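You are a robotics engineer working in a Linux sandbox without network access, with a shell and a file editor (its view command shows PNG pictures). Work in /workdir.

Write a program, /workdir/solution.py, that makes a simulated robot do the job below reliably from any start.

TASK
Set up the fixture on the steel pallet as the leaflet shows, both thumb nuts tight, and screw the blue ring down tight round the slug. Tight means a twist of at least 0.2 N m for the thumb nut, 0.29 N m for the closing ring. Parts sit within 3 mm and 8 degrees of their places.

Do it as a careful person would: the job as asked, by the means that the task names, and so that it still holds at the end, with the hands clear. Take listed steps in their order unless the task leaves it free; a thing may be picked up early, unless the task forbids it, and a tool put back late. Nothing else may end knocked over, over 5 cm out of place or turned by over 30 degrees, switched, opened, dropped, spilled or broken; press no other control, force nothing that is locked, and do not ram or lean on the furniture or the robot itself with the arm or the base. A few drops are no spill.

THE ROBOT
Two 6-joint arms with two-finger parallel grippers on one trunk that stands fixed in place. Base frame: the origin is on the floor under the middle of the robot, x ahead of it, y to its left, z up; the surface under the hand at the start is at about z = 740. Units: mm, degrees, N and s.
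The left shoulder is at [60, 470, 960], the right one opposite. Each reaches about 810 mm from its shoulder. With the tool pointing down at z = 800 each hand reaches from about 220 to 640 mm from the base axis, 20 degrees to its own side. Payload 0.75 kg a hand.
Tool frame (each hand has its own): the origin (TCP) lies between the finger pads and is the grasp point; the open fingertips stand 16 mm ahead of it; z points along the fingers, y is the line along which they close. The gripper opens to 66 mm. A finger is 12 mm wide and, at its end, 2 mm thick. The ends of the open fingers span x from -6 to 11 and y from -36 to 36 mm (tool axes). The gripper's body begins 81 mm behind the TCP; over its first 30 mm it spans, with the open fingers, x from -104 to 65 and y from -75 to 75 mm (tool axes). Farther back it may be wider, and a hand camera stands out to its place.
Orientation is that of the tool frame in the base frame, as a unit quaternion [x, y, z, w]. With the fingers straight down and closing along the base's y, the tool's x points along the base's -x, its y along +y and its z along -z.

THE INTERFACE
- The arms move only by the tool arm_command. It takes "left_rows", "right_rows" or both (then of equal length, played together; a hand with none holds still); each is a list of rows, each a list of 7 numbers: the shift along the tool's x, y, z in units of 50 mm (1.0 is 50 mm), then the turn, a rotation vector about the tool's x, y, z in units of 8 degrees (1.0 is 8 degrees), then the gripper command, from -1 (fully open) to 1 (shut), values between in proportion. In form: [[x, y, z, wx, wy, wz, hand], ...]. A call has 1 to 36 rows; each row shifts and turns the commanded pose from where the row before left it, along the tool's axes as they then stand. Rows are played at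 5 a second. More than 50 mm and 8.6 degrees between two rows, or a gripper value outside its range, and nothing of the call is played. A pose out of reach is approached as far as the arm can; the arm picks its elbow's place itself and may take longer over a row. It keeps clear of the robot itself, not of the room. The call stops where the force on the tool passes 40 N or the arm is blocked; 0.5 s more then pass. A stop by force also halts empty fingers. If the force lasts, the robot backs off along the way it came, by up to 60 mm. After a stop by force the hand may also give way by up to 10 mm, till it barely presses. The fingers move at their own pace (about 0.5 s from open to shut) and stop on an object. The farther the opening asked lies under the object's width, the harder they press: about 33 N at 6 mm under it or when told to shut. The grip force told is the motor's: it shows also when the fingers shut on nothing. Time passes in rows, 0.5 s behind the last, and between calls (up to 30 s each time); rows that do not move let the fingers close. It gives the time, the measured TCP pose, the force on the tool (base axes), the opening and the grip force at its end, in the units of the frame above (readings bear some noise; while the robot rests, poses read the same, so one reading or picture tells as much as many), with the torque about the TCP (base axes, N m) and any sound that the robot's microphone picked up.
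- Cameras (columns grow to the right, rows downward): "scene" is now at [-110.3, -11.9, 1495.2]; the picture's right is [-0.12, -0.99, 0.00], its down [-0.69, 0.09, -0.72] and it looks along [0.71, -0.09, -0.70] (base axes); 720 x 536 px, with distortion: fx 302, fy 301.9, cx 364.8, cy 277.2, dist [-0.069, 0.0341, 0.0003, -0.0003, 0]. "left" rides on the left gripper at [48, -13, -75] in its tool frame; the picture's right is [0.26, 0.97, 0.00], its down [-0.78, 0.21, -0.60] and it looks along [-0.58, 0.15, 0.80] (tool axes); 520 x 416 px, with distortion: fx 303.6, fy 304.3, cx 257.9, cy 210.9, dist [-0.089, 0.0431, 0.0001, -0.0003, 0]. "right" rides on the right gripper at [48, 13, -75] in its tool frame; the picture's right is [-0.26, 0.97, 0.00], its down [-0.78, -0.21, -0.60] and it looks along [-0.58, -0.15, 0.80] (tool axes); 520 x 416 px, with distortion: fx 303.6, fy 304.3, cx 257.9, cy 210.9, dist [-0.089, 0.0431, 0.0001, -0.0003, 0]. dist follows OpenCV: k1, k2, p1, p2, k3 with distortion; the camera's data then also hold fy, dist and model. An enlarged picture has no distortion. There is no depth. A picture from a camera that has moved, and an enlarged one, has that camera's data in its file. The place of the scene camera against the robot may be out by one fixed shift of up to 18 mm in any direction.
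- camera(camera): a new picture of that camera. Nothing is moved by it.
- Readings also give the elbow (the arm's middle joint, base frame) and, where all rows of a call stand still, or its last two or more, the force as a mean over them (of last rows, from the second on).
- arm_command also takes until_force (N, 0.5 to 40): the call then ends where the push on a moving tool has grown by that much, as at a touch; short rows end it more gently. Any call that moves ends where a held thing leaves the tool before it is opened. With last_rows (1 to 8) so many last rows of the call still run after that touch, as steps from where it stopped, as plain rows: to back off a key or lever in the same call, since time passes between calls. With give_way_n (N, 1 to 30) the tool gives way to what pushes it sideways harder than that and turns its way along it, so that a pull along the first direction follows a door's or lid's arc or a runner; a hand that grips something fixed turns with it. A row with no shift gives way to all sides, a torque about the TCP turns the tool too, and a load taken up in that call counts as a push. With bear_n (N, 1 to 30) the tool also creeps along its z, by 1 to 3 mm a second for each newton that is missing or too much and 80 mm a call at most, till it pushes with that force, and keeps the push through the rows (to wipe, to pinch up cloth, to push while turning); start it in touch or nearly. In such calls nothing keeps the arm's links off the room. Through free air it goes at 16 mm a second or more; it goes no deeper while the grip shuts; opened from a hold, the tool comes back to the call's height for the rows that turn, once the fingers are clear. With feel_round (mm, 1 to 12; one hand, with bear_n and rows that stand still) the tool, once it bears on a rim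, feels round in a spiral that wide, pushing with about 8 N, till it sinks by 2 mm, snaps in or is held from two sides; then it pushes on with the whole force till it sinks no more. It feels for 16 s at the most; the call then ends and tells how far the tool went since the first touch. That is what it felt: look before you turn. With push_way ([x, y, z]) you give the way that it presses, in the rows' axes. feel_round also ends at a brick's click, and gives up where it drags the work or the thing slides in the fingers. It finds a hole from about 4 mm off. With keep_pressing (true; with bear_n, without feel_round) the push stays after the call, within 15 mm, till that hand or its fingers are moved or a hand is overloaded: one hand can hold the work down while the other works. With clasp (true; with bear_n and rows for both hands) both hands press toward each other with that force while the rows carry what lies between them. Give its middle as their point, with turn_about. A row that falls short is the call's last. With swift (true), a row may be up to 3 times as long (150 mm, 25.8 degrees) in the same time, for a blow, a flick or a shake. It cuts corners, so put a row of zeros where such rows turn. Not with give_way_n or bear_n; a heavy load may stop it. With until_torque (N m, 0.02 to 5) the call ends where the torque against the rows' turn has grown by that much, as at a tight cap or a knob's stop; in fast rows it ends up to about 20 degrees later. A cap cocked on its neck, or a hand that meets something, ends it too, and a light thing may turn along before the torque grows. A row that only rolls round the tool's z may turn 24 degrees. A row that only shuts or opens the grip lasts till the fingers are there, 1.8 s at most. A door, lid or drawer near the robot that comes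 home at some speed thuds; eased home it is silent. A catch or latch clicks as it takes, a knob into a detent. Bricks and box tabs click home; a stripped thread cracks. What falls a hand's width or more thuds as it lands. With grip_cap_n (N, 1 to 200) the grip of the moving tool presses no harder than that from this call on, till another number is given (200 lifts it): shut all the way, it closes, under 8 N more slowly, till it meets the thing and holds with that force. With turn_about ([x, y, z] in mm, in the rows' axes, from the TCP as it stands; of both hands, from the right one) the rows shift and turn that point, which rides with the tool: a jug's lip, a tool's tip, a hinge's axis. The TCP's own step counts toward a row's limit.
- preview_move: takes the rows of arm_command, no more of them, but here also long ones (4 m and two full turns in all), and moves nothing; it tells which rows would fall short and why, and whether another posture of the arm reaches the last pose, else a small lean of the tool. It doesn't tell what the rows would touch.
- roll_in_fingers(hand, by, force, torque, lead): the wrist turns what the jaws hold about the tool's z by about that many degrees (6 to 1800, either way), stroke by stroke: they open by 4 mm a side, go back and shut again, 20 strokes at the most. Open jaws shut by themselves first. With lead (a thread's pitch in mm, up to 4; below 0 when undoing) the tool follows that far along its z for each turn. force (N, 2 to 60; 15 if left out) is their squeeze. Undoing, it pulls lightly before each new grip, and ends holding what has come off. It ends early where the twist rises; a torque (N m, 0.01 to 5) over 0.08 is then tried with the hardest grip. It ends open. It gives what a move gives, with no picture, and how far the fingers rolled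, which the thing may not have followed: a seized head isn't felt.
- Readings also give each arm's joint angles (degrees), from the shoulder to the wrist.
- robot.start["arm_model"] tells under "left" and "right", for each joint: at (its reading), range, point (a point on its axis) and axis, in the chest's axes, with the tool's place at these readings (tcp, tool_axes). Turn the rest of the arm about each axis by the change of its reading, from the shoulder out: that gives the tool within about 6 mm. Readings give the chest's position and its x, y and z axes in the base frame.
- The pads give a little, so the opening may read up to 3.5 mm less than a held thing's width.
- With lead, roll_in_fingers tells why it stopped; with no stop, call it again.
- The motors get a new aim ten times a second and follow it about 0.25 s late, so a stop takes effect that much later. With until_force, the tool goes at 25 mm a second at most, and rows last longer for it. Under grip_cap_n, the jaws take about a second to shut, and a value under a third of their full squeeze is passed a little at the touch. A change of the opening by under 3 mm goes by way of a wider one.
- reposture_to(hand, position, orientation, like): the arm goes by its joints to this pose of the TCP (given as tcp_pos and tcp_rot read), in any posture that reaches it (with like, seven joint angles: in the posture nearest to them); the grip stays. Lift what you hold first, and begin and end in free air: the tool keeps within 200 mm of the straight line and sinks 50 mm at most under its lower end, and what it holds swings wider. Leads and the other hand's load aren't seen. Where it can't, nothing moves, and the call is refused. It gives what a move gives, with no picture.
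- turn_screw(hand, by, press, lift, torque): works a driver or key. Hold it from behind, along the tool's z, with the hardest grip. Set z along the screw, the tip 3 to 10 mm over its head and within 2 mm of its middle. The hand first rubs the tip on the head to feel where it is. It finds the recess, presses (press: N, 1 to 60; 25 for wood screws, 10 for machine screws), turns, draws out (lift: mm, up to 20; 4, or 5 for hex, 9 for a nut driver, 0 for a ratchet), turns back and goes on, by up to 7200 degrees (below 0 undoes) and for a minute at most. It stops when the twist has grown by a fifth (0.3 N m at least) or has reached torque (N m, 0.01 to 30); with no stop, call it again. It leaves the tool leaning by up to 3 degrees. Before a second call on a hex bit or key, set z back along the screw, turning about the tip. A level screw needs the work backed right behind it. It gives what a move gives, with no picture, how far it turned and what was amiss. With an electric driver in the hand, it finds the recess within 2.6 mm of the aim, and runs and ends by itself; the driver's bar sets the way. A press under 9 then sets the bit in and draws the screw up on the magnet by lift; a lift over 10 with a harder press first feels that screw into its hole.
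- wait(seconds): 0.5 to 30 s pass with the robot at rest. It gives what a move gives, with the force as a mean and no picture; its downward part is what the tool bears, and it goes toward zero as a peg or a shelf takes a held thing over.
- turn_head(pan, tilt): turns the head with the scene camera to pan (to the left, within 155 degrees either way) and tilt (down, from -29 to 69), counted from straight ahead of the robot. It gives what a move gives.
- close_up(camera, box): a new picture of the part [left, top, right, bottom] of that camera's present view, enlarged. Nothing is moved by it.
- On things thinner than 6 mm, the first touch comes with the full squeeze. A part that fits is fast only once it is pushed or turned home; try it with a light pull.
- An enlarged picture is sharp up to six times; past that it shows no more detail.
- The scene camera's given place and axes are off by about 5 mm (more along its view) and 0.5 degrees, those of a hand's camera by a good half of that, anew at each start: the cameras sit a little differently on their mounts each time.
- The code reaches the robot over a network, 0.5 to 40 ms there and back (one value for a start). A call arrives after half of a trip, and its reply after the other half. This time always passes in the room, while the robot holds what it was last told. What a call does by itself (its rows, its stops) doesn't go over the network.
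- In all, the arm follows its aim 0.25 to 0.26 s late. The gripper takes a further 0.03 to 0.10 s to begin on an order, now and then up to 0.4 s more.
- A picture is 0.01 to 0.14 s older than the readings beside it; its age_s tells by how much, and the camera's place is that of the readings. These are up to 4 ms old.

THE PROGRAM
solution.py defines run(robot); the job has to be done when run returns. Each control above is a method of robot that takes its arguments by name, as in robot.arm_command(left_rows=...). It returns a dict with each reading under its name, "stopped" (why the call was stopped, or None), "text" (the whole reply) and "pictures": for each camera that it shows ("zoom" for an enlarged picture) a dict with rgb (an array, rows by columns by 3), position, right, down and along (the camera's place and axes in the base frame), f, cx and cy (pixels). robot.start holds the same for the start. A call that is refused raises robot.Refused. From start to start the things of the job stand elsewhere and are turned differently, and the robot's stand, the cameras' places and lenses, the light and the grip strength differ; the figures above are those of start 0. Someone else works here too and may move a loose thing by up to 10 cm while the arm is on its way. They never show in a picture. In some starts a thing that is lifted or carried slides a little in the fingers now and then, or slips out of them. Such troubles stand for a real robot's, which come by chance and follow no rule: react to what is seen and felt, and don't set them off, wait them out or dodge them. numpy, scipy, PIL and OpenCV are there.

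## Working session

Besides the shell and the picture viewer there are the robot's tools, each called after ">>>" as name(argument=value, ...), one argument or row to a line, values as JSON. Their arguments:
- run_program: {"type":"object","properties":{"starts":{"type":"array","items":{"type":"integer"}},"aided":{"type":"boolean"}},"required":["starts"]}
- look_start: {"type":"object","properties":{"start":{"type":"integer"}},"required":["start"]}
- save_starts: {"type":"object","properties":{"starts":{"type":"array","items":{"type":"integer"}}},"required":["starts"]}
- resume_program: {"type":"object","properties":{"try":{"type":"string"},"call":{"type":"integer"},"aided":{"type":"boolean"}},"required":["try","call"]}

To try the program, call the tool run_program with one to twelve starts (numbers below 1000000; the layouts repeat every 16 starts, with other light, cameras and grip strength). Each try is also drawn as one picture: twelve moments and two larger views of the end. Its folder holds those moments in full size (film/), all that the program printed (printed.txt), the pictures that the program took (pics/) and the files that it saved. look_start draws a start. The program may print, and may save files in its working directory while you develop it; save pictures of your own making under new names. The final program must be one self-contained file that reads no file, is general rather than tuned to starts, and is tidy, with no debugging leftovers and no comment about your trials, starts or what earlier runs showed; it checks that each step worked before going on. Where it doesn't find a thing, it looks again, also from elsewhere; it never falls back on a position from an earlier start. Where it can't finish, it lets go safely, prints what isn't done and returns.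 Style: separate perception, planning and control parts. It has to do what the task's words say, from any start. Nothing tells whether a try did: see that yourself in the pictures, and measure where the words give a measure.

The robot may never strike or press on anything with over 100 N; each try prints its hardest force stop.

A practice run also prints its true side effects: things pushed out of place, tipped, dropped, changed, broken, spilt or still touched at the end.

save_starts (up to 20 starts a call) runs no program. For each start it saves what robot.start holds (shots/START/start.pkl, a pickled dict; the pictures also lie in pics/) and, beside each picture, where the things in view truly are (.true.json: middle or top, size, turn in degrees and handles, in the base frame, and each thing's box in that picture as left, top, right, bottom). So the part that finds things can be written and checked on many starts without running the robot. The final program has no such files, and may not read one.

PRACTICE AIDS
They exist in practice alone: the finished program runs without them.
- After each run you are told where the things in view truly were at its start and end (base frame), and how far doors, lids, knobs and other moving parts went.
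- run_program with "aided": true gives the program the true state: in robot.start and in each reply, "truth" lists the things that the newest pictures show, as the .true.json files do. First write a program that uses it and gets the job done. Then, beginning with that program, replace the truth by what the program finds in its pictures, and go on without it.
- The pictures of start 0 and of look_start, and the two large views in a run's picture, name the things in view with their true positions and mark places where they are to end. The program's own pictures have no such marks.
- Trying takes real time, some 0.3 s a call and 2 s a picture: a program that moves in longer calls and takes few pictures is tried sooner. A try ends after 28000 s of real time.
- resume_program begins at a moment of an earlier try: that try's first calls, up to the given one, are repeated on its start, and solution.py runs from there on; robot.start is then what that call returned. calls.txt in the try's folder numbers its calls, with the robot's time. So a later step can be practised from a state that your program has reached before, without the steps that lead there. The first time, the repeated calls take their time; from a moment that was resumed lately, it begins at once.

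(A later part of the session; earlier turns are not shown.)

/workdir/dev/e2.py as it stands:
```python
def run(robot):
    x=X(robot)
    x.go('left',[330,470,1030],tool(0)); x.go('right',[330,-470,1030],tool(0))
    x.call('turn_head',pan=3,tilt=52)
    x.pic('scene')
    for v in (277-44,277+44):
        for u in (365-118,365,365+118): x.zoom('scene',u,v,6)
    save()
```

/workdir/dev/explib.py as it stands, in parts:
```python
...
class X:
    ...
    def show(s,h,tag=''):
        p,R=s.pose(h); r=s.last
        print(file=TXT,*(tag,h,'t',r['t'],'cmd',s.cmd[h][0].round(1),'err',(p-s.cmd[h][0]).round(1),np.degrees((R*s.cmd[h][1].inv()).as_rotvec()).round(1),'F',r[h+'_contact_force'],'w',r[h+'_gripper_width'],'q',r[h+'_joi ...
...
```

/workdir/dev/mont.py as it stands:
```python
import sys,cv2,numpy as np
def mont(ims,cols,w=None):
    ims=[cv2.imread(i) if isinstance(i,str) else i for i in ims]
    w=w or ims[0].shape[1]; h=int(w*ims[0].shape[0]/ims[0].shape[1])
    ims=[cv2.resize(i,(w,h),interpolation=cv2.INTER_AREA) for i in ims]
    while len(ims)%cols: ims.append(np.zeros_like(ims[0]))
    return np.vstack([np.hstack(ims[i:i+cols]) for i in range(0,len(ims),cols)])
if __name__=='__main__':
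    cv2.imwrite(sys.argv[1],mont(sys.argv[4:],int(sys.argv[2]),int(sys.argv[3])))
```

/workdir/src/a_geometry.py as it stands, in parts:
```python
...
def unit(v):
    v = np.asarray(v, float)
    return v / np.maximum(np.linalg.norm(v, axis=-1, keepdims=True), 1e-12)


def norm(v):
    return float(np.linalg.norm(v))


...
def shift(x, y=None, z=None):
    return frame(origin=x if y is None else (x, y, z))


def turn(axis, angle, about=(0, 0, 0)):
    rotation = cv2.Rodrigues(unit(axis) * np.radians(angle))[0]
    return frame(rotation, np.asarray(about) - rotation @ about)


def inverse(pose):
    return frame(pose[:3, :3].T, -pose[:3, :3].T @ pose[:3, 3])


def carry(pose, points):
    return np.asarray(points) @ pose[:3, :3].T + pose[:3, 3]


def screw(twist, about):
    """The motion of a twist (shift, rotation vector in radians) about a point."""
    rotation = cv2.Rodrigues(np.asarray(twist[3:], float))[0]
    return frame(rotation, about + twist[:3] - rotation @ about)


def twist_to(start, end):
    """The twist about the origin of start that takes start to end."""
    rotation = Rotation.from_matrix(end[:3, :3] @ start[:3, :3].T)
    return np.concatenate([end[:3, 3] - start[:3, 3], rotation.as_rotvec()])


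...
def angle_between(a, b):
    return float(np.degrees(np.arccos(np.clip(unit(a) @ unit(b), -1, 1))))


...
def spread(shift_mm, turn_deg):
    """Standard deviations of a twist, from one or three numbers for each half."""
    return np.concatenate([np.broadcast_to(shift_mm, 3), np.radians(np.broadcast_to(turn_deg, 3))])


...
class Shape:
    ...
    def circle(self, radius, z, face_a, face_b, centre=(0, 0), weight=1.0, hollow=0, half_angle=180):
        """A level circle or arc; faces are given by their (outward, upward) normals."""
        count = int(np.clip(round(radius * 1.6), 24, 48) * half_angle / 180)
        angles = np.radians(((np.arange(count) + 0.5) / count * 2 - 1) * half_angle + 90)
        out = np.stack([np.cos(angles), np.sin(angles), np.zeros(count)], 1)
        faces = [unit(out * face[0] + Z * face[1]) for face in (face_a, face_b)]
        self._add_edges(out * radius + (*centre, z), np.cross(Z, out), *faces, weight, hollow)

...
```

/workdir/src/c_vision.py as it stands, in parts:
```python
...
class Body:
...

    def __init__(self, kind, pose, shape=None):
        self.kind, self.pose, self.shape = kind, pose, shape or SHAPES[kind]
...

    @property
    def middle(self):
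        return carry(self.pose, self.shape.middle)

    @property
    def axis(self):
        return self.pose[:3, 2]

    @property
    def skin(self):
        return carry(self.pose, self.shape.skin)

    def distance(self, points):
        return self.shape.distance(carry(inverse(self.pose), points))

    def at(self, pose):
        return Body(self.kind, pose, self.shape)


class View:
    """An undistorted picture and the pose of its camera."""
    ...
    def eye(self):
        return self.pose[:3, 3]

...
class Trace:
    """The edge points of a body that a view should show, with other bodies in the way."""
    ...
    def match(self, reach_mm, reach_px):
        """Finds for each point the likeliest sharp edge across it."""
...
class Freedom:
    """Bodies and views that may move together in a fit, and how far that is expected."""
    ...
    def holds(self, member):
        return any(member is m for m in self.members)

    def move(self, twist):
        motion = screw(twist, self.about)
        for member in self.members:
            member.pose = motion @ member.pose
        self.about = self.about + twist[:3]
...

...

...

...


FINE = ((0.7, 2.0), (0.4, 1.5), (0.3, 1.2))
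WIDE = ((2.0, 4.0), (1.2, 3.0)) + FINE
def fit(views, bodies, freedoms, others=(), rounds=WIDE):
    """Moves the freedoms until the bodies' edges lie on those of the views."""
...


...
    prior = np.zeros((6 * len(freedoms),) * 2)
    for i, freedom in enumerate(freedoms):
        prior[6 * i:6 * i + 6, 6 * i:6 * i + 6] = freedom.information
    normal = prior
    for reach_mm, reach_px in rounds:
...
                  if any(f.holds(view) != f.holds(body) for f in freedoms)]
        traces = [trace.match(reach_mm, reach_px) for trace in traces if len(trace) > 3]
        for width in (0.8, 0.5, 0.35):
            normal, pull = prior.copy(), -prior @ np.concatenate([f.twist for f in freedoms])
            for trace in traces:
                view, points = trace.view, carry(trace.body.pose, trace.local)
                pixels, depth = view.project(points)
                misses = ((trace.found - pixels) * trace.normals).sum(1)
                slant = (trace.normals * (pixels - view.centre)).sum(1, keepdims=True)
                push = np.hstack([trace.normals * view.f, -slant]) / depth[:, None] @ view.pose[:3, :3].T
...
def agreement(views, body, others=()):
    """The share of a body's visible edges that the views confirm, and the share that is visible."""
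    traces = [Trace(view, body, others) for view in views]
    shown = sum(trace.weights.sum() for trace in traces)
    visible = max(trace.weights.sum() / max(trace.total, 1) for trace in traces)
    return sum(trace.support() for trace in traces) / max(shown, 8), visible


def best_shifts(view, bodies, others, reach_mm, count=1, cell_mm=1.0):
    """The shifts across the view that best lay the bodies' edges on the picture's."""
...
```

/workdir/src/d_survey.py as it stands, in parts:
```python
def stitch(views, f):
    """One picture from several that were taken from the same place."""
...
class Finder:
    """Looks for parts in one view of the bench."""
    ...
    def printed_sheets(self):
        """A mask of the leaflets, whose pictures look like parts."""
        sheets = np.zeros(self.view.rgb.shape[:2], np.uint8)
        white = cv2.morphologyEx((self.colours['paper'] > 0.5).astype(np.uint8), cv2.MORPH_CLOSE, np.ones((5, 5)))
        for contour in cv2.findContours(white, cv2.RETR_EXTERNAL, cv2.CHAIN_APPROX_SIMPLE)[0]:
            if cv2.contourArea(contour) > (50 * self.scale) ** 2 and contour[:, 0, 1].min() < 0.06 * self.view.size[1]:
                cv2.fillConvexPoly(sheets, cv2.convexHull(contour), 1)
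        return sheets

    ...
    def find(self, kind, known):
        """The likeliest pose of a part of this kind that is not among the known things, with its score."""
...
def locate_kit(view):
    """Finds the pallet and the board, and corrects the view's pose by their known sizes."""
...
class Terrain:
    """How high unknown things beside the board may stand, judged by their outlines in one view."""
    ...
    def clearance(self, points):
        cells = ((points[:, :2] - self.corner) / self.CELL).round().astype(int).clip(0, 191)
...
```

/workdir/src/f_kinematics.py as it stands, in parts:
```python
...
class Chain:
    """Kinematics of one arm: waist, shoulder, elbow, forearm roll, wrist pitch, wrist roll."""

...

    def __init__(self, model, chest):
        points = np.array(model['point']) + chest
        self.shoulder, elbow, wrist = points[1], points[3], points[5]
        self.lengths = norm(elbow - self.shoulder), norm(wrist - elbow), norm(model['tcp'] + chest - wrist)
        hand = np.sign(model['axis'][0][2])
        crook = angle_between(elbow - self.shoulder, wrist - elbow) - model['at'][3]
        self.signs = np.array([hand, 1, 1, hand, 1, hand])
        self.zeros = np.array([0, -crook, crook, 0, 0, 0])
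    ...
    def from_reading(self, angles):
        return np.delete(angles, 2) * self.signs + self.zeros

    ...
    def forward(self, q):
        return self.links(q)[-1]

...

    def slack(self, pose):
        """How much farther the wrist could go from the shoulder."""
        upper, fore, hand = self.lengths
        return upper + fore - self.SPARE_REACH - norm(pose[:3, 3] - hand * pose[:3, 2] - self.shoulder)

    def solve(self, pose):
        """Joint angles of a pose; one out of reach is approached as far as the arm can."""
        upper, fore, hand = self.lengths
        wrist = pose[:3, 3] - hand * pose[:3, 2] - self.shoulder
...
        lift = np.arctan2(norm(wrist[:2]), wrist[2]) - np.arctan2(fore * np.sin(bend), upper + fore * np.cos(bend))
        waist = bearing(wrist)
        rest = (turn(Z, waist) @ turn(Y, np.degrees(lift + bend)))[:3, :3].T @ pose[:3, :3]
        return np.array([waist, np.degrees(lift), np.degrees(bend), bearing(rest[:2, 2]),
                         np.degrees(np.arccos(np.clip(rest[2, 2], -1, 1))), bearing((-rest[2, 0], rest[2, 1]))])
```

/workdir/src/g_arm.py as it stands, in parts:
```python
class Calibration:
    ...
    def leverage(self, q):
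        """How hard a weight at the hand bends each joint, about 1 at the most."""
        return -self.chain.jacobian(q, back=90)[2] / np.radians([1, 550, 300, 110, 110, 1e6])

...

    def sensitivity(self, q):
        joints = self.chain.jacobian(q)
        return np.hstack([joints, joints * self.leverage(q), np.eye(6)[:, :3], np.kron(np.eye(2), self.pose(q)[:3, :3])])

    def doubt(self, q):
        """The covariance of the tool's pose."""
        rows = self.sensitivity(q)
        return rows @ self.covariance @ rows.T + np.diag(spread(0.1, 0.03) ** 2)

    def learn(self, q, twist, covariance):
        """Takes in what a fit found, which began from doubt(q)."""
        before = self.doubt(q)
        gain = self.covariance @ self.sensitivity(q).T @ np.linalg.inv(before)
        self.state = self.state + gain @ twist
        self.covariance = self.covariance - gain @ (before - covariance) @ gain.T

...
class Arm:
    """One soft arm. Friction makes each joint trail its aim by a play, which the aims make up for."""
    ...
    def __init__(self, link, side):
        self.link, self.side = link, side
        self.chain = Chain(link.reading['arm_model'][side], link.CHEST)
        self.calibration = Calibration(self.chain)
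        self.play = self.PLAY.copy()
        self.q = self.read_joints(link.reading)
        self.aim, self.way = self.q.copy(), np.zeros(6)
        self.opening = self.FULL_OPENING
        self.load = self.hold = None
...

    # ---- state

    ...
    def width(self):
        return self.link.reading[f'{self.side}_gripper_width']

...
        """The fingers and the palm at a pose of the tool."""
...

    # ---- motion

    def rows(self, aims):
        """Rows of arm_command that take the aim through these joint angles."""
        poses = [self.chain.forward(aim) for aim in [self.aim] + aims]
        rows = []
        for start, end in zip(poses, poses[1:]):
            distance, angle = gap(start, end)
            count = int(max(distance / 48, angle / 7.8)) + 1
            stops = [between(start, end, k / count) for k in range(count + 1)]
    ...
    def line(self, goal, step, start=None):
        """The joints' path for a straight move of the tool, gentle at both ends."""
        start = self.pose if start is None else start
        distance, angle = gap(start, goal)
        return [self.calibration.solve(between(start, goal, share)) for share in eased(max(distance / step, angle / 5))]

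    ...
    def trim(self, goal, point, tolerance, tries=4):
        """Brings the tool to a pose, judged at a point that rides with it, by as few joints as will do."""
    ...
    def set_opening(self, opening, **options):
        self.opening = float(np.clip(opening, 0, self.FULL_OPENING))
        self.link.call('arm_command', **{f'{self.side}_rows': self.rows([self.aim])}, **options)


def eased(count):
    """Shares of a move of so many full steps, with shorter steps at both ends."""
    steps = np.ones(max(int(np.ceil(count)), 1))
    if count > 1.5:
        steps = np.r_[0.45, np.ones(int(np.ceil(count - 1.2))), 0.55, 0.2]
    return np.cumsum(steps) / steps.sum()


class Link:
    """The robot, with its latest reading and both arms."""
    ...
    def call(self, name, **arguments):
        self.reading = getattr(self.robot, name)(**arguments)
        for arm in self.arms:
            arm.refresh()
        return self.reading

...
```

```bash
cd /workdir && python3 - <<'EOF'
p='src/f_kinematics.py'; s=open(p).read()
s=s.replace('''wrist pitch, wrist roll."""
''','''wrist pitch, wrist roll."""

    SPARE_REACH = 5.0
''')
s=s.replace("return upper + fore - norm(pose[:3, 3]","return upper + fore - self.SPARE_REACH - norm(pose[:3, 3]")
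s=s.replace('''one out of reach gets a straight elbow."""''','''one out of reach is approached as far as the arm can."""''')
s=s.replace("        bend = np.arccos(np.clip((wrist @ wrist - upper ** 2 - fore ** 2) / (2 * upper * fore), -1, 1))\n",
"        span = min(norm(wrist), upper + fore - self.SPARE_REACH)\n        bend = np.arccos((span ** 2 - upper ** 2 - fore ** 2) / (2 * upper * fore))\n")
open(p,'w').write(s)

p='src/c_vision.py'; s=open(p).read()
s=s.replace("""        self.kind, self.pose, self.shape = kind, pose, shape or SHAPES[kind]
""","""        self.kind, self.pose, self.shape = kind, pose, shape or SHAPES[kind]
        self.sigma = None
""")
s=s.replace('''    """A shape at a pose in the world."""''','''    """A shape at a pose in the world; sigma tells how uncertain the pose of a loose one is."""''')
open(p,'w').write(s)

p='src/g_arm.py'; s=open(p).read()
s=s.replace("""        self.load = self.hold = None
""","""        self.load = self.hold = None
        self.lens = link.reading['pictures'][side]
        self.mount = inverse(self.chain.forward(self.q)) @ View(self.lens).pose
""")
s=s.replace("""    # ---- motion
""","""    def bodies(self, pose):
        \"\"\"The fingers and the palm at a pose of the tool.\"\"\"
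        fingers = [Body('finger', pose @ shift(side * self.width / 2 * Y), FINGERS[side]) for side in (-1, 1)]
        return fingers + [Body('palm', pose)]

    # ---- motion
""")
s=s.replace('''    def close_up(self, camera, box):
        return View(self.robot.close_up(camera=camera, box=[int(round(edge)) for edge in box])['pictures']['zoom'])
''','''    def close_up(self, camera, zoom=1.0, way=Z):
        """An enlarged picture round a direction given in the camera's axes."""
        lens = self.robot.start['pictures'][camera]
        size = np.array(lens['rgb'].shape[1::-1])
        middle = np.array([lens['cx'], lens['cy']]) + lens['f'] * way[:2] / max(way[2], 1e-3)
        corner = (middle - size / zoom / 2).clip(0, size - size / zoom)
        box = [int(round(edge)) for edge in (*corner, *(corner + size / zoom))]
        return View(self.robot.close_up(camera=camera, box=box)['pictures']['zoom'])
''')
s=s.replace("""        self.lens = link.reading['pictures'][side]
        self.mount = inverse(self.chain.forward(self.q)) @ View(self.lens).pose
""","""        self.mount = inverse(self.chain.forward(self.q)) @ View(link.reading['pictures'][side]).pose
""")
open(p,'w').write(s)
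EOF
cat > src/e_world.py <<'EOF'


class World:
    """What the robot knows of the bench, and the looking that keeps it true.

    The pallet fixes the frame: the scene camera is set by it, and the arms learn where they
    are in it from what their cameras see.
    """

    WORK_AREA = np.array([(205, -430, 750), (205, 470, 750), (690, -430, 770), (690, 470, 770)], float)
    KIT = ('riser', 'chuck', 'ring', 'slug', 'jaw', 'jaw', 'nut', 'nut', 'pin', 'pin')

    def __init__(self, link):
        self.link = link
        self.pallet = self.board = self.terrain = self.scene_pose = None
        self.bodies = []
        self.random = np.random.default_rng(0)

    @property
    def grounds(self):
        return [body for body in self.bodies if body.kind in ('board', 'holder', 'pallet')]

    # ---- the scene camera

    def scene_view(self, point, zoom=6.0):
        view = self.link.close_up('scene', zoom, carry(inverse(self.scene_pose), point))
        view.pose = self.scene_pose
        return view

    def mosaic(self, columns=3, rows=2, widen=1.0):
        """A sharp picture of the whole work area."""
        ways = carry(inverse(self.scene_pose), self.WORK_AREA)
        ways = ways[:, :2] / ways[:, 2:]
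        middle, span = (ways.max(0) + ways.min(0)) / 2, np.ptp(ways, axis=0) * widen
        lens = self.link.robot.start['pictures']['scene']
        full = np.array(lens['rgb'].shape[1::-1]) / lens['f']
        zoom = min(6.0, *(0.95 * full * (columns, rows) / span))
        grid = itertools.product(np.arange(rows) - (rows - 1) / 2, np.arange(columns) - (columns - 1) / 2)
        tiles = [self.link.close_up('scene', zoom, np.r_[middle + 0.93 * full / zoom * (i, j), 1]) for j, i in grid]
        view = stitch(tiles, 1500)
        view.pose = self.scene_pose
        return view

    def find_kit(self, pan, tilt, widen):
        """Turns the head to the bench, and finds the pallet and the board; gives the picture."""
        self.link.call('turn_head', pan=pan, tilt=tilt)
        self.scene_pose = self.link.close_up('scene').pose
        view = self.mosaic(round(3 * widen), round(2 * widen), widen)
        found = locate_kit(view)
        if found:
            self.pallet, self.board = found
            self.scene_pose, self.bodies = view.pose, list(found)
            score, holder = Finder(view, self.board).find('holder', self.bodies)
            self.bodies += [holder] * (score > 0.5)
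            return view

    def survey(self, view):
        """Brings the loose parts up to date with a picture of the whole bench."""
        finder = Finder(view, self.board)
        for body in [body for body in self.bodies if body.loose]:
            if agreement([view], body, self.bodies)[0] < 0.8 * body.seen:
                self.bodies.remove(body)
        for kind in self.missing():
            score, body = finder.find(kind, self.bodies)
            if score > 0.36:
                body.seen = agreement([view], body, self.bodies)[0]
                self.put(body, 1.5)
        self.terrain = Terrain(finder, self.bodies)
        self.overview = view

    def missing(self):
        kinds = list(self.KIT)
        for body in self.bodies:
            if body.kind in kinds:
                kinds.remove(body.kind)
        return kinds

    def put(self, body, sigma):
        """Notes a loose part, whose place is known to so many mm."""
        level = min(abs(body.axis[2] - 1), abs(body.axis[2] + 1)) < 1e-4
        body.sigma = spread((sigma, sigma, 0.3), (0.2, 0.2, 3)) if level else spread(sigma, 300 / body.shape.radius)
        body.loose = True
        if body not in self.bodies:
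            self.bodies.append(body)

    # ---- the hand cameras

    def calibrate_camera(self, arm):
        """Finds how the hand's camera truly sits, by the edges of the fingers at two openings."""
        shots = []
        for opening in (14.0, 46.0):
            arm.set_opening(opening)
            shots.append((self.link.close_up(arm.side), arm.bodies(np.eye(4))[:2]))
        best = (-1.0, arm.mount)
        for offset in [0 * Z] + [sign * 3.0 * axis for axis in (X, Y) for sign in (-1, 1)]:
            for view, _ in shots:
                view.pose = shift(offset) @ arm.mount
            freedom = Freedom([view for view, _ in shots], arm.mount[:3, 3] + offset, spread(2.5, 0.3))
            freedom.twist[:3] = offset
            pairs = [(view, finger, fingers) for view, fingers in shots for finger in fingers]
            fit_pairs(pairs, [freedom], ((3, 5),) + WIDE)
            best = max(best, (sum(Trace(*pair).support() for pair in pairs), shots[0][0].pose), key=lambda entry: entry[0])
        arm.mount = best[1]

    def look(self, arm, focus, zoom=2.2, overhead=False):
        """Corrects the arm, its load and the parts in view by new pictures round a point."""
        camera = arm.pose @ arm.mount
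        views = [self.link.close_up(arm.side)]
        if zoom:
            views.append(self.link.close_up(arm.side, zoom, carry(inverse(camera), focus)))
        for view in views:
            view.pose = camera
        return Sighting(self, arm, views, [self.scene_view(focus)] if overhead else [])

    # ---- room to move

    def clearance(self, points, margins, skip=()):
        """By how much the points keep their margins from everything; 25 mm is the most that is told."""
        gaps = self.terrain.clearance(points)
        low = points[:, 2] < BOARD_Z + 140
        for body in self.bodies:
            if body not in skip and low.any():
                near = low & (np.linalg.norm(points - body.middle, axis=1) < body.shape.radius + 35)
                if near.any():
                    gaps[near] = np.minimum(gaps[near], body.distance(points[near]))
        return min(25.0, float((gaps - margins).min()))


class Sighting:
    """Pictures from one pose of a hand, fitted together with all that they show."""

    def __init__(self, world, arm, views, overhead):
        self.world, self.arm, self.views, self.overhead = world, arm, views, overhead
        self.gripper = arm.bodies(arm.pose)
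        self.others = world.bodies + self.gripper
        self.riders = views + self.gripper + [arm.load] * bool(arm.load)
        self.things = [body for body in world.bodies if body is not arm.load
                       and any(len(Trace(view, body, self.others)) > 5 for view in views[:1] + overhead)]
        self.hand = Freedom(self.riders, arm.pose[:3, 3], arm.calibration.doubt(arm.q))
        self.align()
        self.refine()

    def align(self):
        """Moves the hand to where the wide picture best matches the known things."""
        hand, view = self.hand, self.views[0]
        sigma = np.sqrt(np.diag(hand.covariance))
        reach = 3 * norm(sigma[:2]) + 4 * np.degrees(norm(sigma[3:])) + 3
        count = int(np.clip(8 * np.degrees(norm(sigma[3:])) + 2 * sigma[2] - 3, 0, 40))
        trials = [np.zeros(6), *self.world.random.multivariate_normal(np.zeros(6), hand.covariance, count)]
        found, home = [], hand.state()
        for trial in trials:
            hand.move(trial)
            for score, move in best_shifts(view, self.things, self.others, reach, 2 + 2 * (not count), 1.5):
                found.append((score, trial - np.r_[move, 0, 0, 0]))
            hand.restore(home)
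        best = (-np.inf, home)
        for twist in [np.zeros(6)] + [twist for _, twist in sorted(found, key=lambda entry: -entry[0])[:3]]:
            if best[0] == -np.inf or norm(twist[:3] - best[1][1][:3]) > 1.5:
                hand.move(twist)
                fit([view], self.things, [hand], self.others, WIDE[:3])
                support = sum(Trace(view, body, self.others).support() for body in self.things)
                best = max(best, (support - 0.5 * hand.surprise(), hand.state()), key=lambda entry: entry[0])
                hand.restore(home)
        hand.restore(best[1])

    def refine(self):
        arm, load, tool = self.arm, self.arm.load, self.gripper[2]
        freedoms = [self.hand] + [Freedom([body], body.middle, body.sigma) for body in self.things if body.sigma is not None]
        freedoms += [Freedom([view], view.eye, spread(0.3, 0.001)) for view in self.overhead]
        if load:
            self.seek_load()
            freedoms.append(Freedom([load], carry(tool.pose, 9 * Z), load.sigma, tool.pose[:3, :3]))
        fit(self.views + self.overhead, self.things + [load] * bool(load), freedoms, self.others, WIDE[1:])
        arm.calibration.learn(arm.q, self.hand.twist, self.hand.covariance)
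        if load:
            arm.hold = inverse(tool.pose) @ load.pose

    def seek_load(self):
        """Finds the held part in the fingers, where it may have slid or turned."""
        load, tool = self.arm.load, self.gripper[2].pose
        start, best = load.pose, (-1.0, load.pose)
        for slide, angle in [(0 * Z, 0)] + [(way * k, 0) for way in (X, -X, Z, -Z) for k in (3.5,)] + [(0 * Z, -7), (0 * Z, 7)]:
            load.pose = tool @ shift(slide) @ turn(Y, angle, 9 * Z) @ inverse(tool) @ start
            freedom = Freedom([load], carry(tool, 9 * Z), load.sigma, tool[:3, :3])
            fit(self.views[-1:], [load], [freedom], self.others, WIDE[:4])
            share = agreement(self.views[-1:], load, self.others)[0]
            best = max(best, (share, load.pose), key=lambda entry: entry[0])
            if share > 0.72:
                break
        load.pose = best[1]

    def share(self, body):
        """The share of a body's edges in view that the hand's pictures confirm."""
        return agreement(self.views, body, self.others)[0]
EOF
python3 - <<'EOF'
p='/workdir/src/c_vision.py'; s=open(p).read()
s=s.replace("""        self.sigma = None
""","""        self.sigma, self.loose, self.seen = None, False, 0.7
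""")
s=s.replace("""        self.twist += twist

""","""        self.twist = self.twist + twist

    def state(self):
        return [member.pose for member in self.members], self.twist, self.about, self.covariance

    def restore(self, state):
        poses, self.twist, self.about, self.covariance = state
        for member, pose in zip(self.members, poses):
            member.pose = pose

    def surprise(self):
        return float(self.twist @ self.information @ self.twist)

""")
s=s.replace('''    """Moves the freedoms until the bodies' edges lie on those of the views."""
''','''    """Moves the freedoms until the bodies' edges lie on those of the views."""
    fit_pairs([(view, body, others) for view in views for body in bodies], freedoms, rounds)


def fit_pairs(pairs, freedoms, rounds):
''')
s=s.replace("""        traces = [Trace(view, body, others) for view in views for body in bodies
                  if any(f.holds(view) != f.holds(body) for f in freedoms)]
""","""        traces = [Trace(view, body, others) for view, body, others in pairs
                  if any(f.holds(view) != f.holds(body) for f in freedoms)]
""")
open(p,'w').write(s)
p='/workdir/src/d_survey.py'; s=open(p).read()
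s=s.replace("""        return points[:, 2] - self.heights[cells[:, 0], cells[:, 1]]
""","""        heights = self.heights[cells[:, 0], cells[:, 1]]
        return (points[:, 2] - heights) * np.where(heights > BENCH_Z, 0.6, 1.0)
""")
open(p,'w').write(s)
EOF
cat > src/h_plan.py <<'EOF'


# =====================================================================================
# PLANNING
# =====================================================================================

TIP = 16.0
FINGER_MIDDLE = 2.0
DOWNWARD = turn(Y, 180)


class Grasp:
    """A way to hold a part: the tool's pose in the part's frame, and the width between the pads."""

    def __init__(self, anchor, depth, yaw, lean, width, cost, offset=FINGER_MIDDLE):
        self.pose = shift(anchor) @ turn(Z, yaw) @ turn(Y, lean) @ DOWNWARD @ shift(-offset, 0, depth - TIP)
        self.width, self.lean, self.cost = width, lean, cost
        self.opening = min(width + 16, Arm.FULL_OPENING)


def make_grasps(kind):
    """The fingers' middle line crosses the anchor, so deep behind their tips, leaning about the closing line."""
    leans = [sign * lean for lean in (0, 5, 10, 15, 20, 27, 35, 42, 48) for sign in (1, -1)][1:]
    steep = [sign * lean for lean in (60, 75, 90, 105, 120, 132, 138, 150, 165) for sign in (1, -1)]
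    table = dict(
        pin=(10.0, [0], leans + steep[:6], [((0, 0, 30), 7, 0), ((0, 0, 29), 3, 0.5), ((0, 0, 28), 0.5, 1.0)]),
        slug=(25.0, [0], leans + steep[:6], [((0, 0, 49), 7, 0), ((0, 0, 42), 7, 0.3)]),
        nut=(26.0, [0], leans + steep, [((0, 0, 11), 6.5, 0), ((0, 0, 11), 4, 0.4), ((0, 0, 11), 2, 0.9)]),
        ring=(58.0, [0], leans + steep, [((0, 0, 16), 7, 0), ((0, 0, 19), 5, 0.4)]),
        chuck=(46.0, range(0, 180, 15), leans[:13], [((0, 0, 24), 7, 0)]),
        riser=(56.0, [0], leans, [((0, 0, 8), 5.5, 0), ((0, 0, 8), 3, 0.4)]),
        jaw=(36.0, [90, -90], leans + steep[:6], [((0, 2.5, 34), 7, 0), ((0, 2.5, 30), 3, 0.4), ((0, 4, 26), 0, 1.0)]))
    width, yaws, leans, anchors = table[kind]
    offset = 0.5 if kind in ('nut', 'ring') else FINGER_MIDDLE
    return [Grasp(anchor, depth, yaw, lean, width, cost + abs(lean) / 60 + (min(abs(lean), 50) / 45) ** 2, offset)
            for anchor, depth, cost in anchors for yaw in yaws for lean in leans]


def make_symmetries(kind):
    """The motions that leave a part as it is."""
    step = 15 if kind in ROUND_KINDS else 360 if kind == 'jaw' else 180
    flips = [np.eye(4)] + [turn(X, 180, Z * HEIGHT[kind] / 2)] * (kind in ('pin', 'slug', 'riser'))
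    return [flip @ turn(Z, yaw) for flip in flips for yaw in range(0, 360, step)]


GRASPS = {kind: make_grasps(kind) for kind in HEIGHT}
SYMMETRIES = {kind: np.array(make_symmetries(kind)) for kind in HEIGHT}


def hand_points(opening):
    """Points on the gripper and the margin that each should keep; the margins grow toward the wrist."""
    points = np.vstack([FINGERS[side].skin + side * opening / 2 * Y for side in (-1, 1)] + [SHAPES['palm'].skin])
    return points, 0.6 + 0.055 * (TIP - points[:, 2])


class Planner:
    """Chooses grasps, resting places and paths."""

    APPROACH = 42.0
    RESTAGING = 2.2

    def __init__(self, world):
        self.world = world

    def strain(self, arm, pose, rise):
        """How awkward it is for the arm to be at a pose and to rise from it; infinite if it can't."""
        plain = arm.calibration.plain(pose)
        slack = min(arm.chain.slack(plain), arm.chain.slack(shift(Z * rise) @ plain))
        if slack < 2 or pose[2, 2] > -0.6:
            return np.inf
        q = arm.chain.solve(plain)
        if q[4] < 22 or q[4] > 118 or q[2] > 150 or abs(q[3]) > 80 or abs(q[5]) > 163:
            return np.inf
        return (max(0.0, 1 - slack / 30) ** 2 * 1.5 + (q[5] / 200) ** 2 + (q[3] / 70) ** 2
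                + (angle_between(pose[:3, 2], -Z) / 60) ** 2)

    def crowding(self, pose, opening, part):
        """A cost for how near the open hand comes to other things at a pose and on its way there."""
        points, margins = hand_points(opening)
        room = np.inf
        for back in (0, 15, self.APPROACH):
            room = min(room, self.world.clearance(carry(pose @ shift(-back * Z), points), margins, [part]))
            if room < 0:
                return np.inf
        return 1.2 * max(0.0, 1 - room / 5) ** 2

    def best_pose(self, arm, part, poses, grasp, opening, rise, limit=np.inf):
        """The cheapest tool pose that holds the part, at one of these poses, by the grasp."""
        tools = [(pose, tool) for pose in poses for tool in pose @ SYMMETRIES[part.kind] @ grasp.pose if tool[2, 2] < -0.6]
        options = sorted(((self.strain(arm, tool, rise), k) for k, (_, tool) in enumerate(tools)))
        best = (limit, None, None)
        for strain, k in options:
            if strain >= best[0]:
                break
            cost = strain + self.crowding(tools[k][1], opening, part)
            if cost < best[0]:
                best = (cost, *tools[k])
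        return best if best[1] is not None else (np.inf, None, None)

    def direct(self, part, start, ends, rise, limit=np.inf, bias=None):
        """The cheapest way to take a part from a pose to one of the ends in one hold."""
        best = Transfer(limit)
        for grasp in sorted(GRASPS[part.kind], key=lambda grasp: grasp.cost):
            for arm in self.world.link.arms:
                cost = grasp.cost + (bias(arm, grasp) if bias else 0)
                if cost < best.cost:
                    picking, _, pick = self.best_pose(arm, part, [start], grasp, grasp.opening, 15, best.cost - cost)
                    if pick is not None:
                        placing, end, place = self.best_pose(arm, part, ends, grasp, grasp.width + 7, rise,
                                                             best.cost - cost - picking)
                        if place is not None:
                            best = Transfer(cost + picking + placing, arm, grasp, pick, end)
        return best if best.arm else Transfer(np.inf)

    def route(self, arm, goal):
        """A path of the joints to a pose, no higher than it needs to be; None if there is none."""
        points, margins = hand_points(max(arm.opening, arm.width))
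        skip = [arm.load]
        if arm.load:
            skin = carry(arm.hold, arm.load.shape.skin)
            points, margins = np.vstack([points, skin]), np.r_[margins, np.zeros(len(skin))]
        ends = [arm.pose, goal]
        lows = [carry(end, points)[:, 2].min() for end in ends]
        for level, tuck in itertools.product(min(lows) + np.arange(0, 260, 15), (0, 70)):
            tops = []
            for end, low in zip(ends, lows):
                inward = unit((arm.chain.shoulder - end[:3, 3]) * (1, 1, 0))
                tops.append(shift(Z * max(0.0, level - low) + tuck * inward * (level - low > 60)) @ end)
            first, last = (arm.calibration.solve(top) for top in tops)
            distance, angle = gap(*tops)
            count = max(distance / (30 if arm.load else 38), angle / 7, np.abs(last - first).max() / 7)
            across = [first + share * (last - first) for share in eased(count)]
            if distance < 8 and angle < 4 or all(
                    self.world.clearance(carry(arm.calibration.pose(q), points), margins + 12, skip) >= 0
                    for q in np.linspace(first, last, int(count * 2) + 2)):
                up = arm.line(tops[0], 30) if gap(ends[0], tops[0])[0] > 1 else []
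                down = arm.line(goal, 25, tops[1]) if gap(goal, tops[1])[0] > 1 else []
                return up + across + down


class Transfer:
    """A plan to move a part once."""

    def __init__(self, cost, arm=None, grasp=None, pick=None, end=None):
        self.cost, self.arm, self.grasp, self.pick, self.end = cost, arm, grasp, pick, end
EOF
python3 - <<'EOF'
p='/workdir/src/g_arm.py'; s=open(p).read()
s=s.replace('''    def solve(self, pose):
        """The joint readings at which the tool is truly at this pose."""
        bent = self.chain.solve(shift(-self.state[12:15]) @ pose @ inverse(screw(self.state[15:], 0 * Z)))
        q = bent - self.state[:6]
        return q - self.state[6:12] * self.leverage(q)
''','''    def solve(self, pose):
        """The joint readings at which the tool is truly at this pose."""
        bent = self.chain.solve(shift(-self.state[12:15]) @ pose @ inverse(screw(self.state[15:], 0 * Z)), 1.0)
        q = bent - self.state[:6]
        return np.maximum(q - self.state[6:12] * self.leverage(q), self.chain.least)

    def plain(self, pose):
        """The pose that the readings tell when the tool is truly at this one."""
        return self.chain.forward(self.solve(pose))
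''')
open(p,'w').write(s)
EOF
sed -n '/^class Chain/,$p' src/f_kinematics.py | head -30; cd dev; python3 -c "
from lib import *
print(len(FINGERS[1].skin),len(SHAPES['palm'].skin),{k:len(v) for k,v in GRASPS.items()})"
```

```text
class Chain:
    """Kinematics of one arm: waist, shoulder, elbow, forearm roll, wrist pitch, wrist roll."""

    SPARE_REACH = 5.0

    def __init__(self, model, chest):
        points = np.array(model['point']) + chest
        self.shoulder, elbow, wrist = points[1], points[3], points[5]
        self.lengths = norm(elbow - self.shoulder), norm(wrist - elbow), norm(model['tcp'] + chest - wrist)
        hand = np.sign(model['axis'][0][2])
        crook = angle_between(elbow - self.shoulder, wrist - elbow) - model['at'][3]
        self.signs = np.array([hand, 1, 1, hand, 1, hand])
        self.zeros = np.array([0, -crook, crook, 0, 0, 0])
        self.limits = np.sort([self.from_reading(end) for end in np.array(model['range']).T], axis=0)

    def from_reading(self, angles):
        return np.delete(angles, 2) * self.signs + self.zeros

    def links(self, q):
        upper, fore, hand = self.lengths
        steps = ((self.shoulder, Z), (0 * Z, Y), (upper * Z, Y), (fore * Z, Z), (0 * Z, Y), (0 * Z, Z))
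        poses = [np.eye(4)]
        for (offset, axis), angle in zip(steps, q):
            poses.append(poses[-1] @ shift(offset) @ turn(axis, angle))
        return poses[1:] + [poses[-1] @ shift(hand * Z)]

    def forward(self, q):
        return self.links(q)[-1]

    def jacobian(self, q, back=0.0):
641 788 {'pin': 69, 'slug': 46, 'nut': 105, 'ring': 70, 'jaw': 138, 'riser': 34, 'chuck': 156}
```

```bash
cd /workdir && python3 - <<'EOF'
p='src/f_kinematics.py'; s=open(p).read()
s=s.replace("    SPARE_REACH = 5.0\n","    LEAST_BEND = 15.0\n")
s=s.replace("        self.limits = np.sort([self.from_reading(end) for end in np.array(model['range']).T], axis=0)\n","")
s=s[:s.index("    def slack(self")]+'''    def wrist(self, poses):
        return poses[..., :3, 3] - self.lengths[2] * poses[..., :3, 2] - self.shoulder

    def slack(self, poses):
        """How much farther the wrist could go from the shoulder."""
        farthest = sum(self.lengths[:2]) * np.cos(np.radians(self.LEAST_BEND / 2))
        return farthest - np.linalg.norm(self.wrist(poses), axis=-1)

    def solve(self, poses, least_bend=LEAST_BEND):
        """Joint angles of poses; one out of reach is approached as far as the arm can."""
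        upper, fore, _ = self.lengths
        x, y, z = np.moveaxis(self.wrist(poses), -1, 0)
        cosine = (x * x + y * y + z * z - upper ** 2 - fore ** 2) / (2 * upper * fore)
        bend = np.maximum(np.arccos(np.clip(cosine, -1, 1)), np.radians(least_bend))
        lift = np.arctan2(np.hypot(x, y), z) - np.arctan2(fore * np.sin(bend), upper + fore * np.cos(bend))
        waist, slope = np.arctan2(y, x), lift + bend
        row_x, row_y, row_z = np.moveaxis(poses[..., :3, :3], (-2, -1), (0, 1))
        out, side = np.cos(waist) * row_x + np.sin(waist) * row_y, np.cos(waist) * row_y - np.sin(waist) * row_x
        below, ahead = np.cos(slope) * out - np.sin(slope) * row_z, np.sin(slope) * out + np.cos(slope) * row_z
        return np.degrees(np.stack([waist, lift, bend, np.arctan2(side[2], below[2]), np.arccos(np.clip(ahead[2], -1, 1)),
                                    np.arctan2(ahead[1], -ahead[0])], -1))
'''
open(p,'w').write(s)
p='src/g_arm.py'; s=open(p).read()
old=s[s.index("    def solve(self, pose):"):s.index("    def sensitivity")]
new='''    def bare(self, poses):
        """Poses of the tool, less the errors at both ends of the chain."""
        return shift(-self.state[12:15]) @ poses @ inverse(screw(self.state[15:], 0 * Z))

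    def solve(self, pose):
        """The joint readings at which the tool is truly at this pose."""
        pose = self.bare(pose)
        offsets = self.state[:6] + self.state[6:12] * self.leverage(self.chain.solve(pose) - self.state[:6])
        return self.chain.solve(pose, Chain.LEAST_BEND + offsets[2]) - offsets

'''
s=s.replace(old,new); open(p,'w').write(s)
p='src/h_plan.py'; s=open(p).read()
old=s[s.index("    def strain("):s.index("    def crowding(")]
new='''    @staticmethod
    def strain(arm, poses, rise):
        """How awkward it is for the arm to be at each pose and to rise from it; infinite if it can't."""
        poses = arm.calibration.bare(poses)
        slack = np.minimum(arm.chain.slack(poses), arm.chain.slack(shift(Z * rise) @ poses))
        _, _, bend, twist, pitch, roll = arm.chain.solve(poses).T
        lean = np.degrees(np.arccos(np.clip(-poses[..., 2, 2], -1, 1)))
        able = (slack > 2) & (lean < 53) & (bend < 150) & (pitch > 22) & (pitch < 118) & (abs(twist) < 80) & (abs(roll) < 163)
        cost = 1.5 * (1 - slack / 30).clip(0) ** 2 + (roll / 200) ** 2 + (twist / 70) ** 2 + (lean / 60) ** 2
        return np.where(able, cost, np.inf)

'''
s=s.replace(old,new)
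old=s[s.index("        tools = [(pose, tool)"):s.index("    def direct(")]
new='''        symmetries = SYMMETRIES[part.kind]
        tools = np.concatenate([pose @ symmetries @ grasp.pose for pose in poses])
        strains, best = self.strain(arm, tools, rise), (np.inf, None, None)
        for k in np.argsort(strains):
            if strains[k] >= min(limit, best[0]):
                break
            cost = strains[k] + self.crowding(tools[k], opening, part)
            if cost < min(limit, best[0]):
                best = (cost, poses[k // len(symmetries)], tools[k])
        return best

'''
s=s.replace(old,new); open(p,'w').write(s)
EOF
cat > src/i_job.py <<'EOF'


# =====================================================================================
# THE JOB
# =====================================================================================

class Setback(Exception):
    """A step did not work."""


class Handler:
    """Picks parts up and puts them down."""

    def __init__(self, world):
        self.world, self.planner = world, Planner(world)

    def park(self, arm):
        """Takes a hand out to its own side, clear of the other hand and of the scene camera's view."""
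        side = np.sign(arm.chain.shoulder[1])
        goal = shift(330, side * 470, 1030) @ DOWNWARD
        if gap(arm.pose, goal)[0] > 30:
            if self.world.terrain is None:
                arm.follow(list(arm.q + np.outer(eased(10), arm.calibration.solve(goal) - arm.q)))
            else:
                self.travel(arm, goal)

    def travel(self, arm, goal):
        path = self.planner.route(arm, goal)
        if path is None:
            raise Setback('no free path')
        stopped = arm.follow(path) if path else None
        if stopped:
            raise Setback(f'the arm was stopped: {stopped}')
EOF
cat > dev/hooks.py <<'EOF'


# ---------------- dev hooks
import pickle, time, os, sys
np.set_printoptions(precision=2, suppress=True, linewidth=200)
TXT = open('log.txt', 'w'); REC = []; NCALL = [0]; T0 = time.time()
def say(*a): print(*a, file=TXT, flush=True)
def dtw(t): return np.r_[t[:3], np.degrees(t[3:])]
class Spy:
    def __init__(s, r): s.r = r; s.start = r.start; s.Refused = r.Refused; s.t = 0
    def __getattr__(s, n):
        def f(**kw):
            r = getattr(s.r, n)(**kw); NCALL[0] += 1; s.t = r.get('t', s.t)
            if n not in ('close_up',):
                REC.append((n, kw, {k: v for k, v in r.items() if k not in ('pictures', 'truth')}))
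                if r.get('stopped') or n not in ('arm_command', 'turn_head') or 'ound' in r['text'] or 'heard' in r['text']:
                    say('   CALL', NCALL[0], n, {k: v for k, v in kw.items() if 'rows' not in k}, '|', ' / '.join(l for l in r['text'].split('\n') if not l.startswith(('left_', 'right_', 'chest', 'head', 'truth')))[:500])
            return r
        return f
def _draw(view, bodies, others, k=1):
    im = np.ascontiguousarray(cv2.resize(view.rgb[..., ::-1], None, fx=k, fy=k))
    for b in bodies:
        t = Trace(view, b, others)
        if len(t):
            t.match(0.3, 1.2)
            for p, s in zip(t.pixels, t.strength):
                cv2.circle(im, tuple(int(x) for x in ((p + .5) * k - .5) * 16), 14, (0, 255, 0) if s > 0.25 else (0, 0, 255), -1, cv2.LINE_AA, 4)
    return im
_look = World.look; NLOOK = [0]; LOOKS = []
def look(self, arm, focus, *a, **kw):
    t = time.process_time(); before = arm.pose; hold = arm.hold; poses = [(b.kind, b.pose) for b in self.bodies]
    s = _look(self, arm, focus, *a, **kw); NLOOK[0] += 1
    say(f'   look{NLOOK[0]} c{NCALL[0]} t{self.link.robot.t:.0f}', arm.side, 'd', dtw(twist_to(before, arm.pose)), 'sd', dtw(np.sqrt(np.diag(s.hand.covariance)))[:4],
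        ' '.join(f'{b.kind}{s.share(b):.2f}' for b in s.things + [arm.load] * bool(arm.load) if len(Trace(s.views[0], b, s.others)) > 5),
        *(('hold', dtw(twist_to(hold, arm.hold))) if arm.load else ()), f'{time.process_time() - t:.1f}s')
    ims = [_draw(v, s.things + s.gripper[:2] + [arm.load] * bool(arm.load), s.others) for v in s.views + s.overhead]
    cv2.imwrite(f'look{NLOOK[0]:03d}.jpg', np.hstack([cv2.resize(i, (int(i.shape[1] * 417 / i.shape[0]), 417), interpolation=cv2.INTER_AREA) for i in ims]), [cv2.IMWRITE_JPEG_QUALITY, 88])
    LOOKS.append(dict(n=NLOOK[0], call=NCALL[0], side=arm.side, q=arm.q, before=before, pose=arm.pose, cov=s.hand.covariance, prior=np.linalg.inv(s.hand.information), load=arm.load and arm.load.kind, hold=arm.hold, hold0=hold, mount=arm.mount, width=arm.width,
                      bodies0=poses, bodies=[(b.kind, b.pose) for b in self.bodies], views=[(cv2.imencode('.png', v.rgb)[1], v.f, v.centre, v.pose) for v in s.views + s.overhead] if KEEP else None))
    return s
World.look = look
KEEP = True
_follow = Arm.follow; MOVES = []
def follow(self, path, *a, **kw):
    q0, way0 = self.q, self.way
    r = _follow(self, path, *a, **kw)
    MOVES.append((self.side, q0, way0, np.array(path), self.q, self.way, kw))
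    if VERBOSE: say(f'      go c{NCALL[0]} n{len(path)}', 'dq', path[-1] - q0, 'err', self.q - path[-1], 'mm', twist_to(self.chain.forward(path[-1]), self.chain.forward(self.q))[:3], 'F', self.link.reading[self.side + '_contact_force'])
    return r
Arm.follow = follow
VERBOSE = True
def checkpoint(name, obj):
    link = obj.world.link; robot = link.robot; link.robot = None
    import copy, io
    class P(pickle.Pickler):
        def persistent_id(s, o):
            if isinstance(o, type) and o.__name__ in globals() and globals()[o.__name__] is o and o.__name__ not in ('Rotation',): return ('class', o.__name__)
            if isinstance(o, Shape):
                for k, v in SHAPES.items():
                    if v is o: return ('shape', k)
            if isinstance(o, View): o._maps = {}
    with open(f'ck_{name}_{NCALL[0]}.pkl', 'wb') as f: P(f).dump((obj, {k: v for k, v in robot.start.items() if k != 'truth'}, NCALL[0]))
    link.robot = robot; say('CHECKPOINT', name, NCALL[0])
def restore(path, robot):
    class U(pickle.Unpickler):
        def persistent_load(s, p): return globals()[p[1]] if p[0] == 'class' else SHAPES[p[1]]
    obj, start, NCALL[0] = U(open(path, 'rb')).load()
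    obj.world.link.robot = robot; robot.start = start
    return obj
def run(robot):
    import traceback
    try: main(Spy(robot))
    except Exception: say(traceback.format_exc()); print(traceback.format_exc()[-600:])
    finally:
        pickle.dump(dict(rec=REC, looks=LOOKS, moves=MOVES), open('log.pkl', 'wb')); print('real', round(time.time() - T0), 'cpu', round(time.process_time()))
EOF
cat > dev/build.py <<'EOF'
import sys,glob
src=''.join(open(f).read() for f in sorted(glob.glob('/workdir/src/[a-z]_*.py')))
if len(sys.argv)>1:
    src="import os\nos.environ['OPENBLAS_NUM_THREADS']='1'\n"+src+'\n_run = globals().get("run")\ndef main(robot): _run(robot)\n'+open('/workdir/dev/hooks.py').read()+''.join(open(f'/workdir/dev/{a}.py').read() for a in sys.argv[1:] if a!='-')
open('/workdir/solution.py','w').write(src)
EOF
cat > dev/e4.py <<'EOF'

def setup(robot):
    link = Link(robot); world = World(link); h = Handler(world)
    for arm in link.arms:
        m = arm.mount; world.calibrate_camera(arm); say('mount', dtw(twist_to(m, arm.mount)))
    for arm in link.arms: h.park(arm)
    view = world.find_kit(3, 52, 1.0); world.survey(view)
    say('missing', world.missing(), [(b.kind, b.middle.round()) for b in world.bodies])
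    cv2.imwrite('survey.jpg', _draw(view, world.bodies, world.bodies))
    return h
def main(robot):
    h = setup(robot); world = h.world; P = world.pallet.pose
    checkpoint('s', h)
    for arm in world.link.arms:
        side = np.sign(arm.chain.shoulder[1])
        parts = [b for b in world.bodies if b.loose and b.kind != 'jaw']
        for part in parts:
            t = time.time()
            plan = h.planner.direct(part, part.pose, [P @ shift(0, 0, 48)], 40, bias=lambda a, g: 0 if a is arm else np.inf)
            say(arm.side, part.kind, 'cost', plan.cost, plan.grasp and plan.grasp.lean, f'{time.time() - t:.1f}s')
            if plan.cost > 2.2: continue
            arm.opening = plan.grasp.opening
            goal = plan.pick @ shift(0, 0, -55)
            h.travel(arm, goal); world.look(arm, part.middle)
            goal = plan.pick @ shift(0, 0, -35)
            arm.move(goal, 12)
            say('trim', arm.trim(goal, 16 * Z, spread((.3, .3, .8), .5))); world.look(arm, part.middle)
            goal = h.planner.best_pose(arm, part, [P @ shift(0, 0, 90)], plan.grasp, 40, 10)[2]
            h.travel(arm, goal); world.look(arm, P[:3, 3] + 30 * Z, overhead=True)
        say(arm.calibration.state)
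        h.park(arm)
EOF
python3 dev/build.py e4 && python3 -c "
import os; os.chdir('/tmp'); exec(open('/workdir/solution.py').read())"
```

```text
(no output)
```

>>> run_program(
  starts=[3],
  aided=true,
)

```text
start 3: the program ran to its end; ended at 12 s after 18 calls; force stops 0; side effects: none; picture: runs/008_start3/film.png
truly, at the start (base frame, mm): dowel pin middle [308.0, 190.0, 778.0], turned 180.0 degrees; dowel pin middle [443.0, -64.0, 778.0], turned 172.0 degrees; riser plate middle [409.0, 323.0, 765.0], turned -99.0 degrees; chuck body middle [555.0, 125.0, 776.0], turned -80.0 degrees; soft jaw middle [400.0, -85.0, 777.0], turned -90.0 degrees; soft jaw middle [400.0, -160.0, 777.0], turned -90.0 degrees; slim aluminium slug middle [295.0, 109.0, 787.0], turned -136.0 degrees; thumb nut middle [536.0, -202.0, 766.0], turned 107.0 degrees; thumb nut middle [452.0, -105.0, 766.0], turned 51.0 degrees; closing ring middle [294.0, 3.0, 773.0], turned -180.0 degrees; steel pallet middle [400.0, 50.0, 792.0], turned -90.0 degrees; fixture kit board middle [410.0, 50.0, 759.0], turned -90.0 degrees; knurled collet nut middle [490.0, 430.0, 752.0], turned 90.0 degrees; white banded end mill middle [509.0, 499.0, 781.0], turned -90.0 degrees; knurled collet nut middle [556.0, 430.0, 752.0], turned 90.0 degrees
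truly, at the end (base frame, mm): dowel pin middle [308.0, 190.0, 778.0], turned 180.0 degrees; dowel pin middle [443.0, -64.0, 778.0], turned 172.0 degrees; riser plate middle [409.0, 323.0, 765.0], turned -99.0 degrees; chuck body middle [555.0, 125.0, 776.0], turned -80.0 degrees; soft jaw middle [400.0, -85.0, 777.0], turned -90.0 degrees; soft jaw middle [400.0, -160.0, 777.0], turned -90.0 degrees; slim aluminium slug middle [295.0, 109.0, 787.0], turned -136.0 degrees; thumb nut middle [536.0, -202.0, 766.0], turned 107.0 degrees; thumb nut middle [452.0, -105.0, 766.0], turned 51.0 degrees; closing ring middle [294.0, 3.0, 773.0], turned -180.0 degrees; white banded end mill middle [509.0, 499.0, 781.0], turned -90.0 degrees; knurled collet nut middle [490.0, 430.0, 752.0], turned 90.0 degrees; yellow collet middle [509.0, 551.0, 760.0], turned -90.0 degrees; yellow banded spot drill middle [557.0, 499.0, 781.0], turned -90.0 degrees; knurled collet nut middle [556.0, 430.0, 752.0], turned 90.0 degrees; blue collet middle [557.0, 551.0, 760.0], turned -90.0 degrees
Traceback (most recent call last):
  File "solution.py", line 1714, in run
    try: main(Spy(robot))
         ~~~~^^^^^^^^^^^^
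  File "solution.py", line 1729, in main
    h = setup(robot); world = h.world; P = world.pallet.pose
  File "solution.py", line 1724, in setup
    view = world.find_kit(3, 52, 1.0); world.survey(view)
  File "solution.py", line 1052, in find_kit
    self.bodies += [holder] * (score > 0.5)
                   ~~~~~~~~~^~~~~~~~~~~~~~~
TypeError: can't multiply sequence by non-int of type 'numpy.bool'

real 26 cpu 4
```

```bash
cd /workdir && sed -i 's/self.bodies += \[holder\] \* (score > 0.5)/self.bodies += [holder] if score > 0.5 else []/' src/e_world.py && python3 dev/build.py e4 && cat runs/008_start3/log.txt; wc -l src/*
```

```text
mount [-2.9   1.64  0.15 -0.03  0.25 -0.39]
mount [-0.74  2.22 -1.   -0.37  0.12  0.37]
      go c9 n12 dq [ 40.06 -21.89  33.6    0.   -12.36  40.02] err [ 0.5  -0.43  0.27 -0.67 -0.07  0.28] mm [-1.37  0.03  0.6 ] F [4.2, -1.6, 2.3]
      go c10 n12 dq [-54.32 -44.69  53.65   0.09  -9.86 -54.2 ] err [-1.28 -0.31  0.34  1.31 -0.07 -1.58] mm [-1.52 -1.47 -0.27] F [4.8, 0.1, 2.5]
Traceback (most recent call last):
  File "solution.py", line 1714, in run
    try: main(Spy(robot))
         ~~~~^^^^^^^^^^^^
  File "solution.py", line 1729, in main
    h = setup(robot); world = h.world; P = world.pallet.pose
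  File "solution.py", line 1724, in setup
    view = world.find_kit(3, 52, 1.0); world.survey(view)
  File "solution.py", line 1052, in find_kit
    self.bodies += [holder] * (score > 0.5)
                   ~~~~~~~~~^~~~~~~~~~~~~~~
TypeError: can't multiply sequence by non-int of type 'numpy.bool'

  260 src/a_geometry.py
  150 src/b_models.py
  264 src/c_vision.py
  322 src/d_survey.py
  194 src/e_world.py
   62 src/f_kinematics.py
  208 src/g_arm.py
  144 src/h_plan.py
   33 src/i_job.py
 1637 total
```

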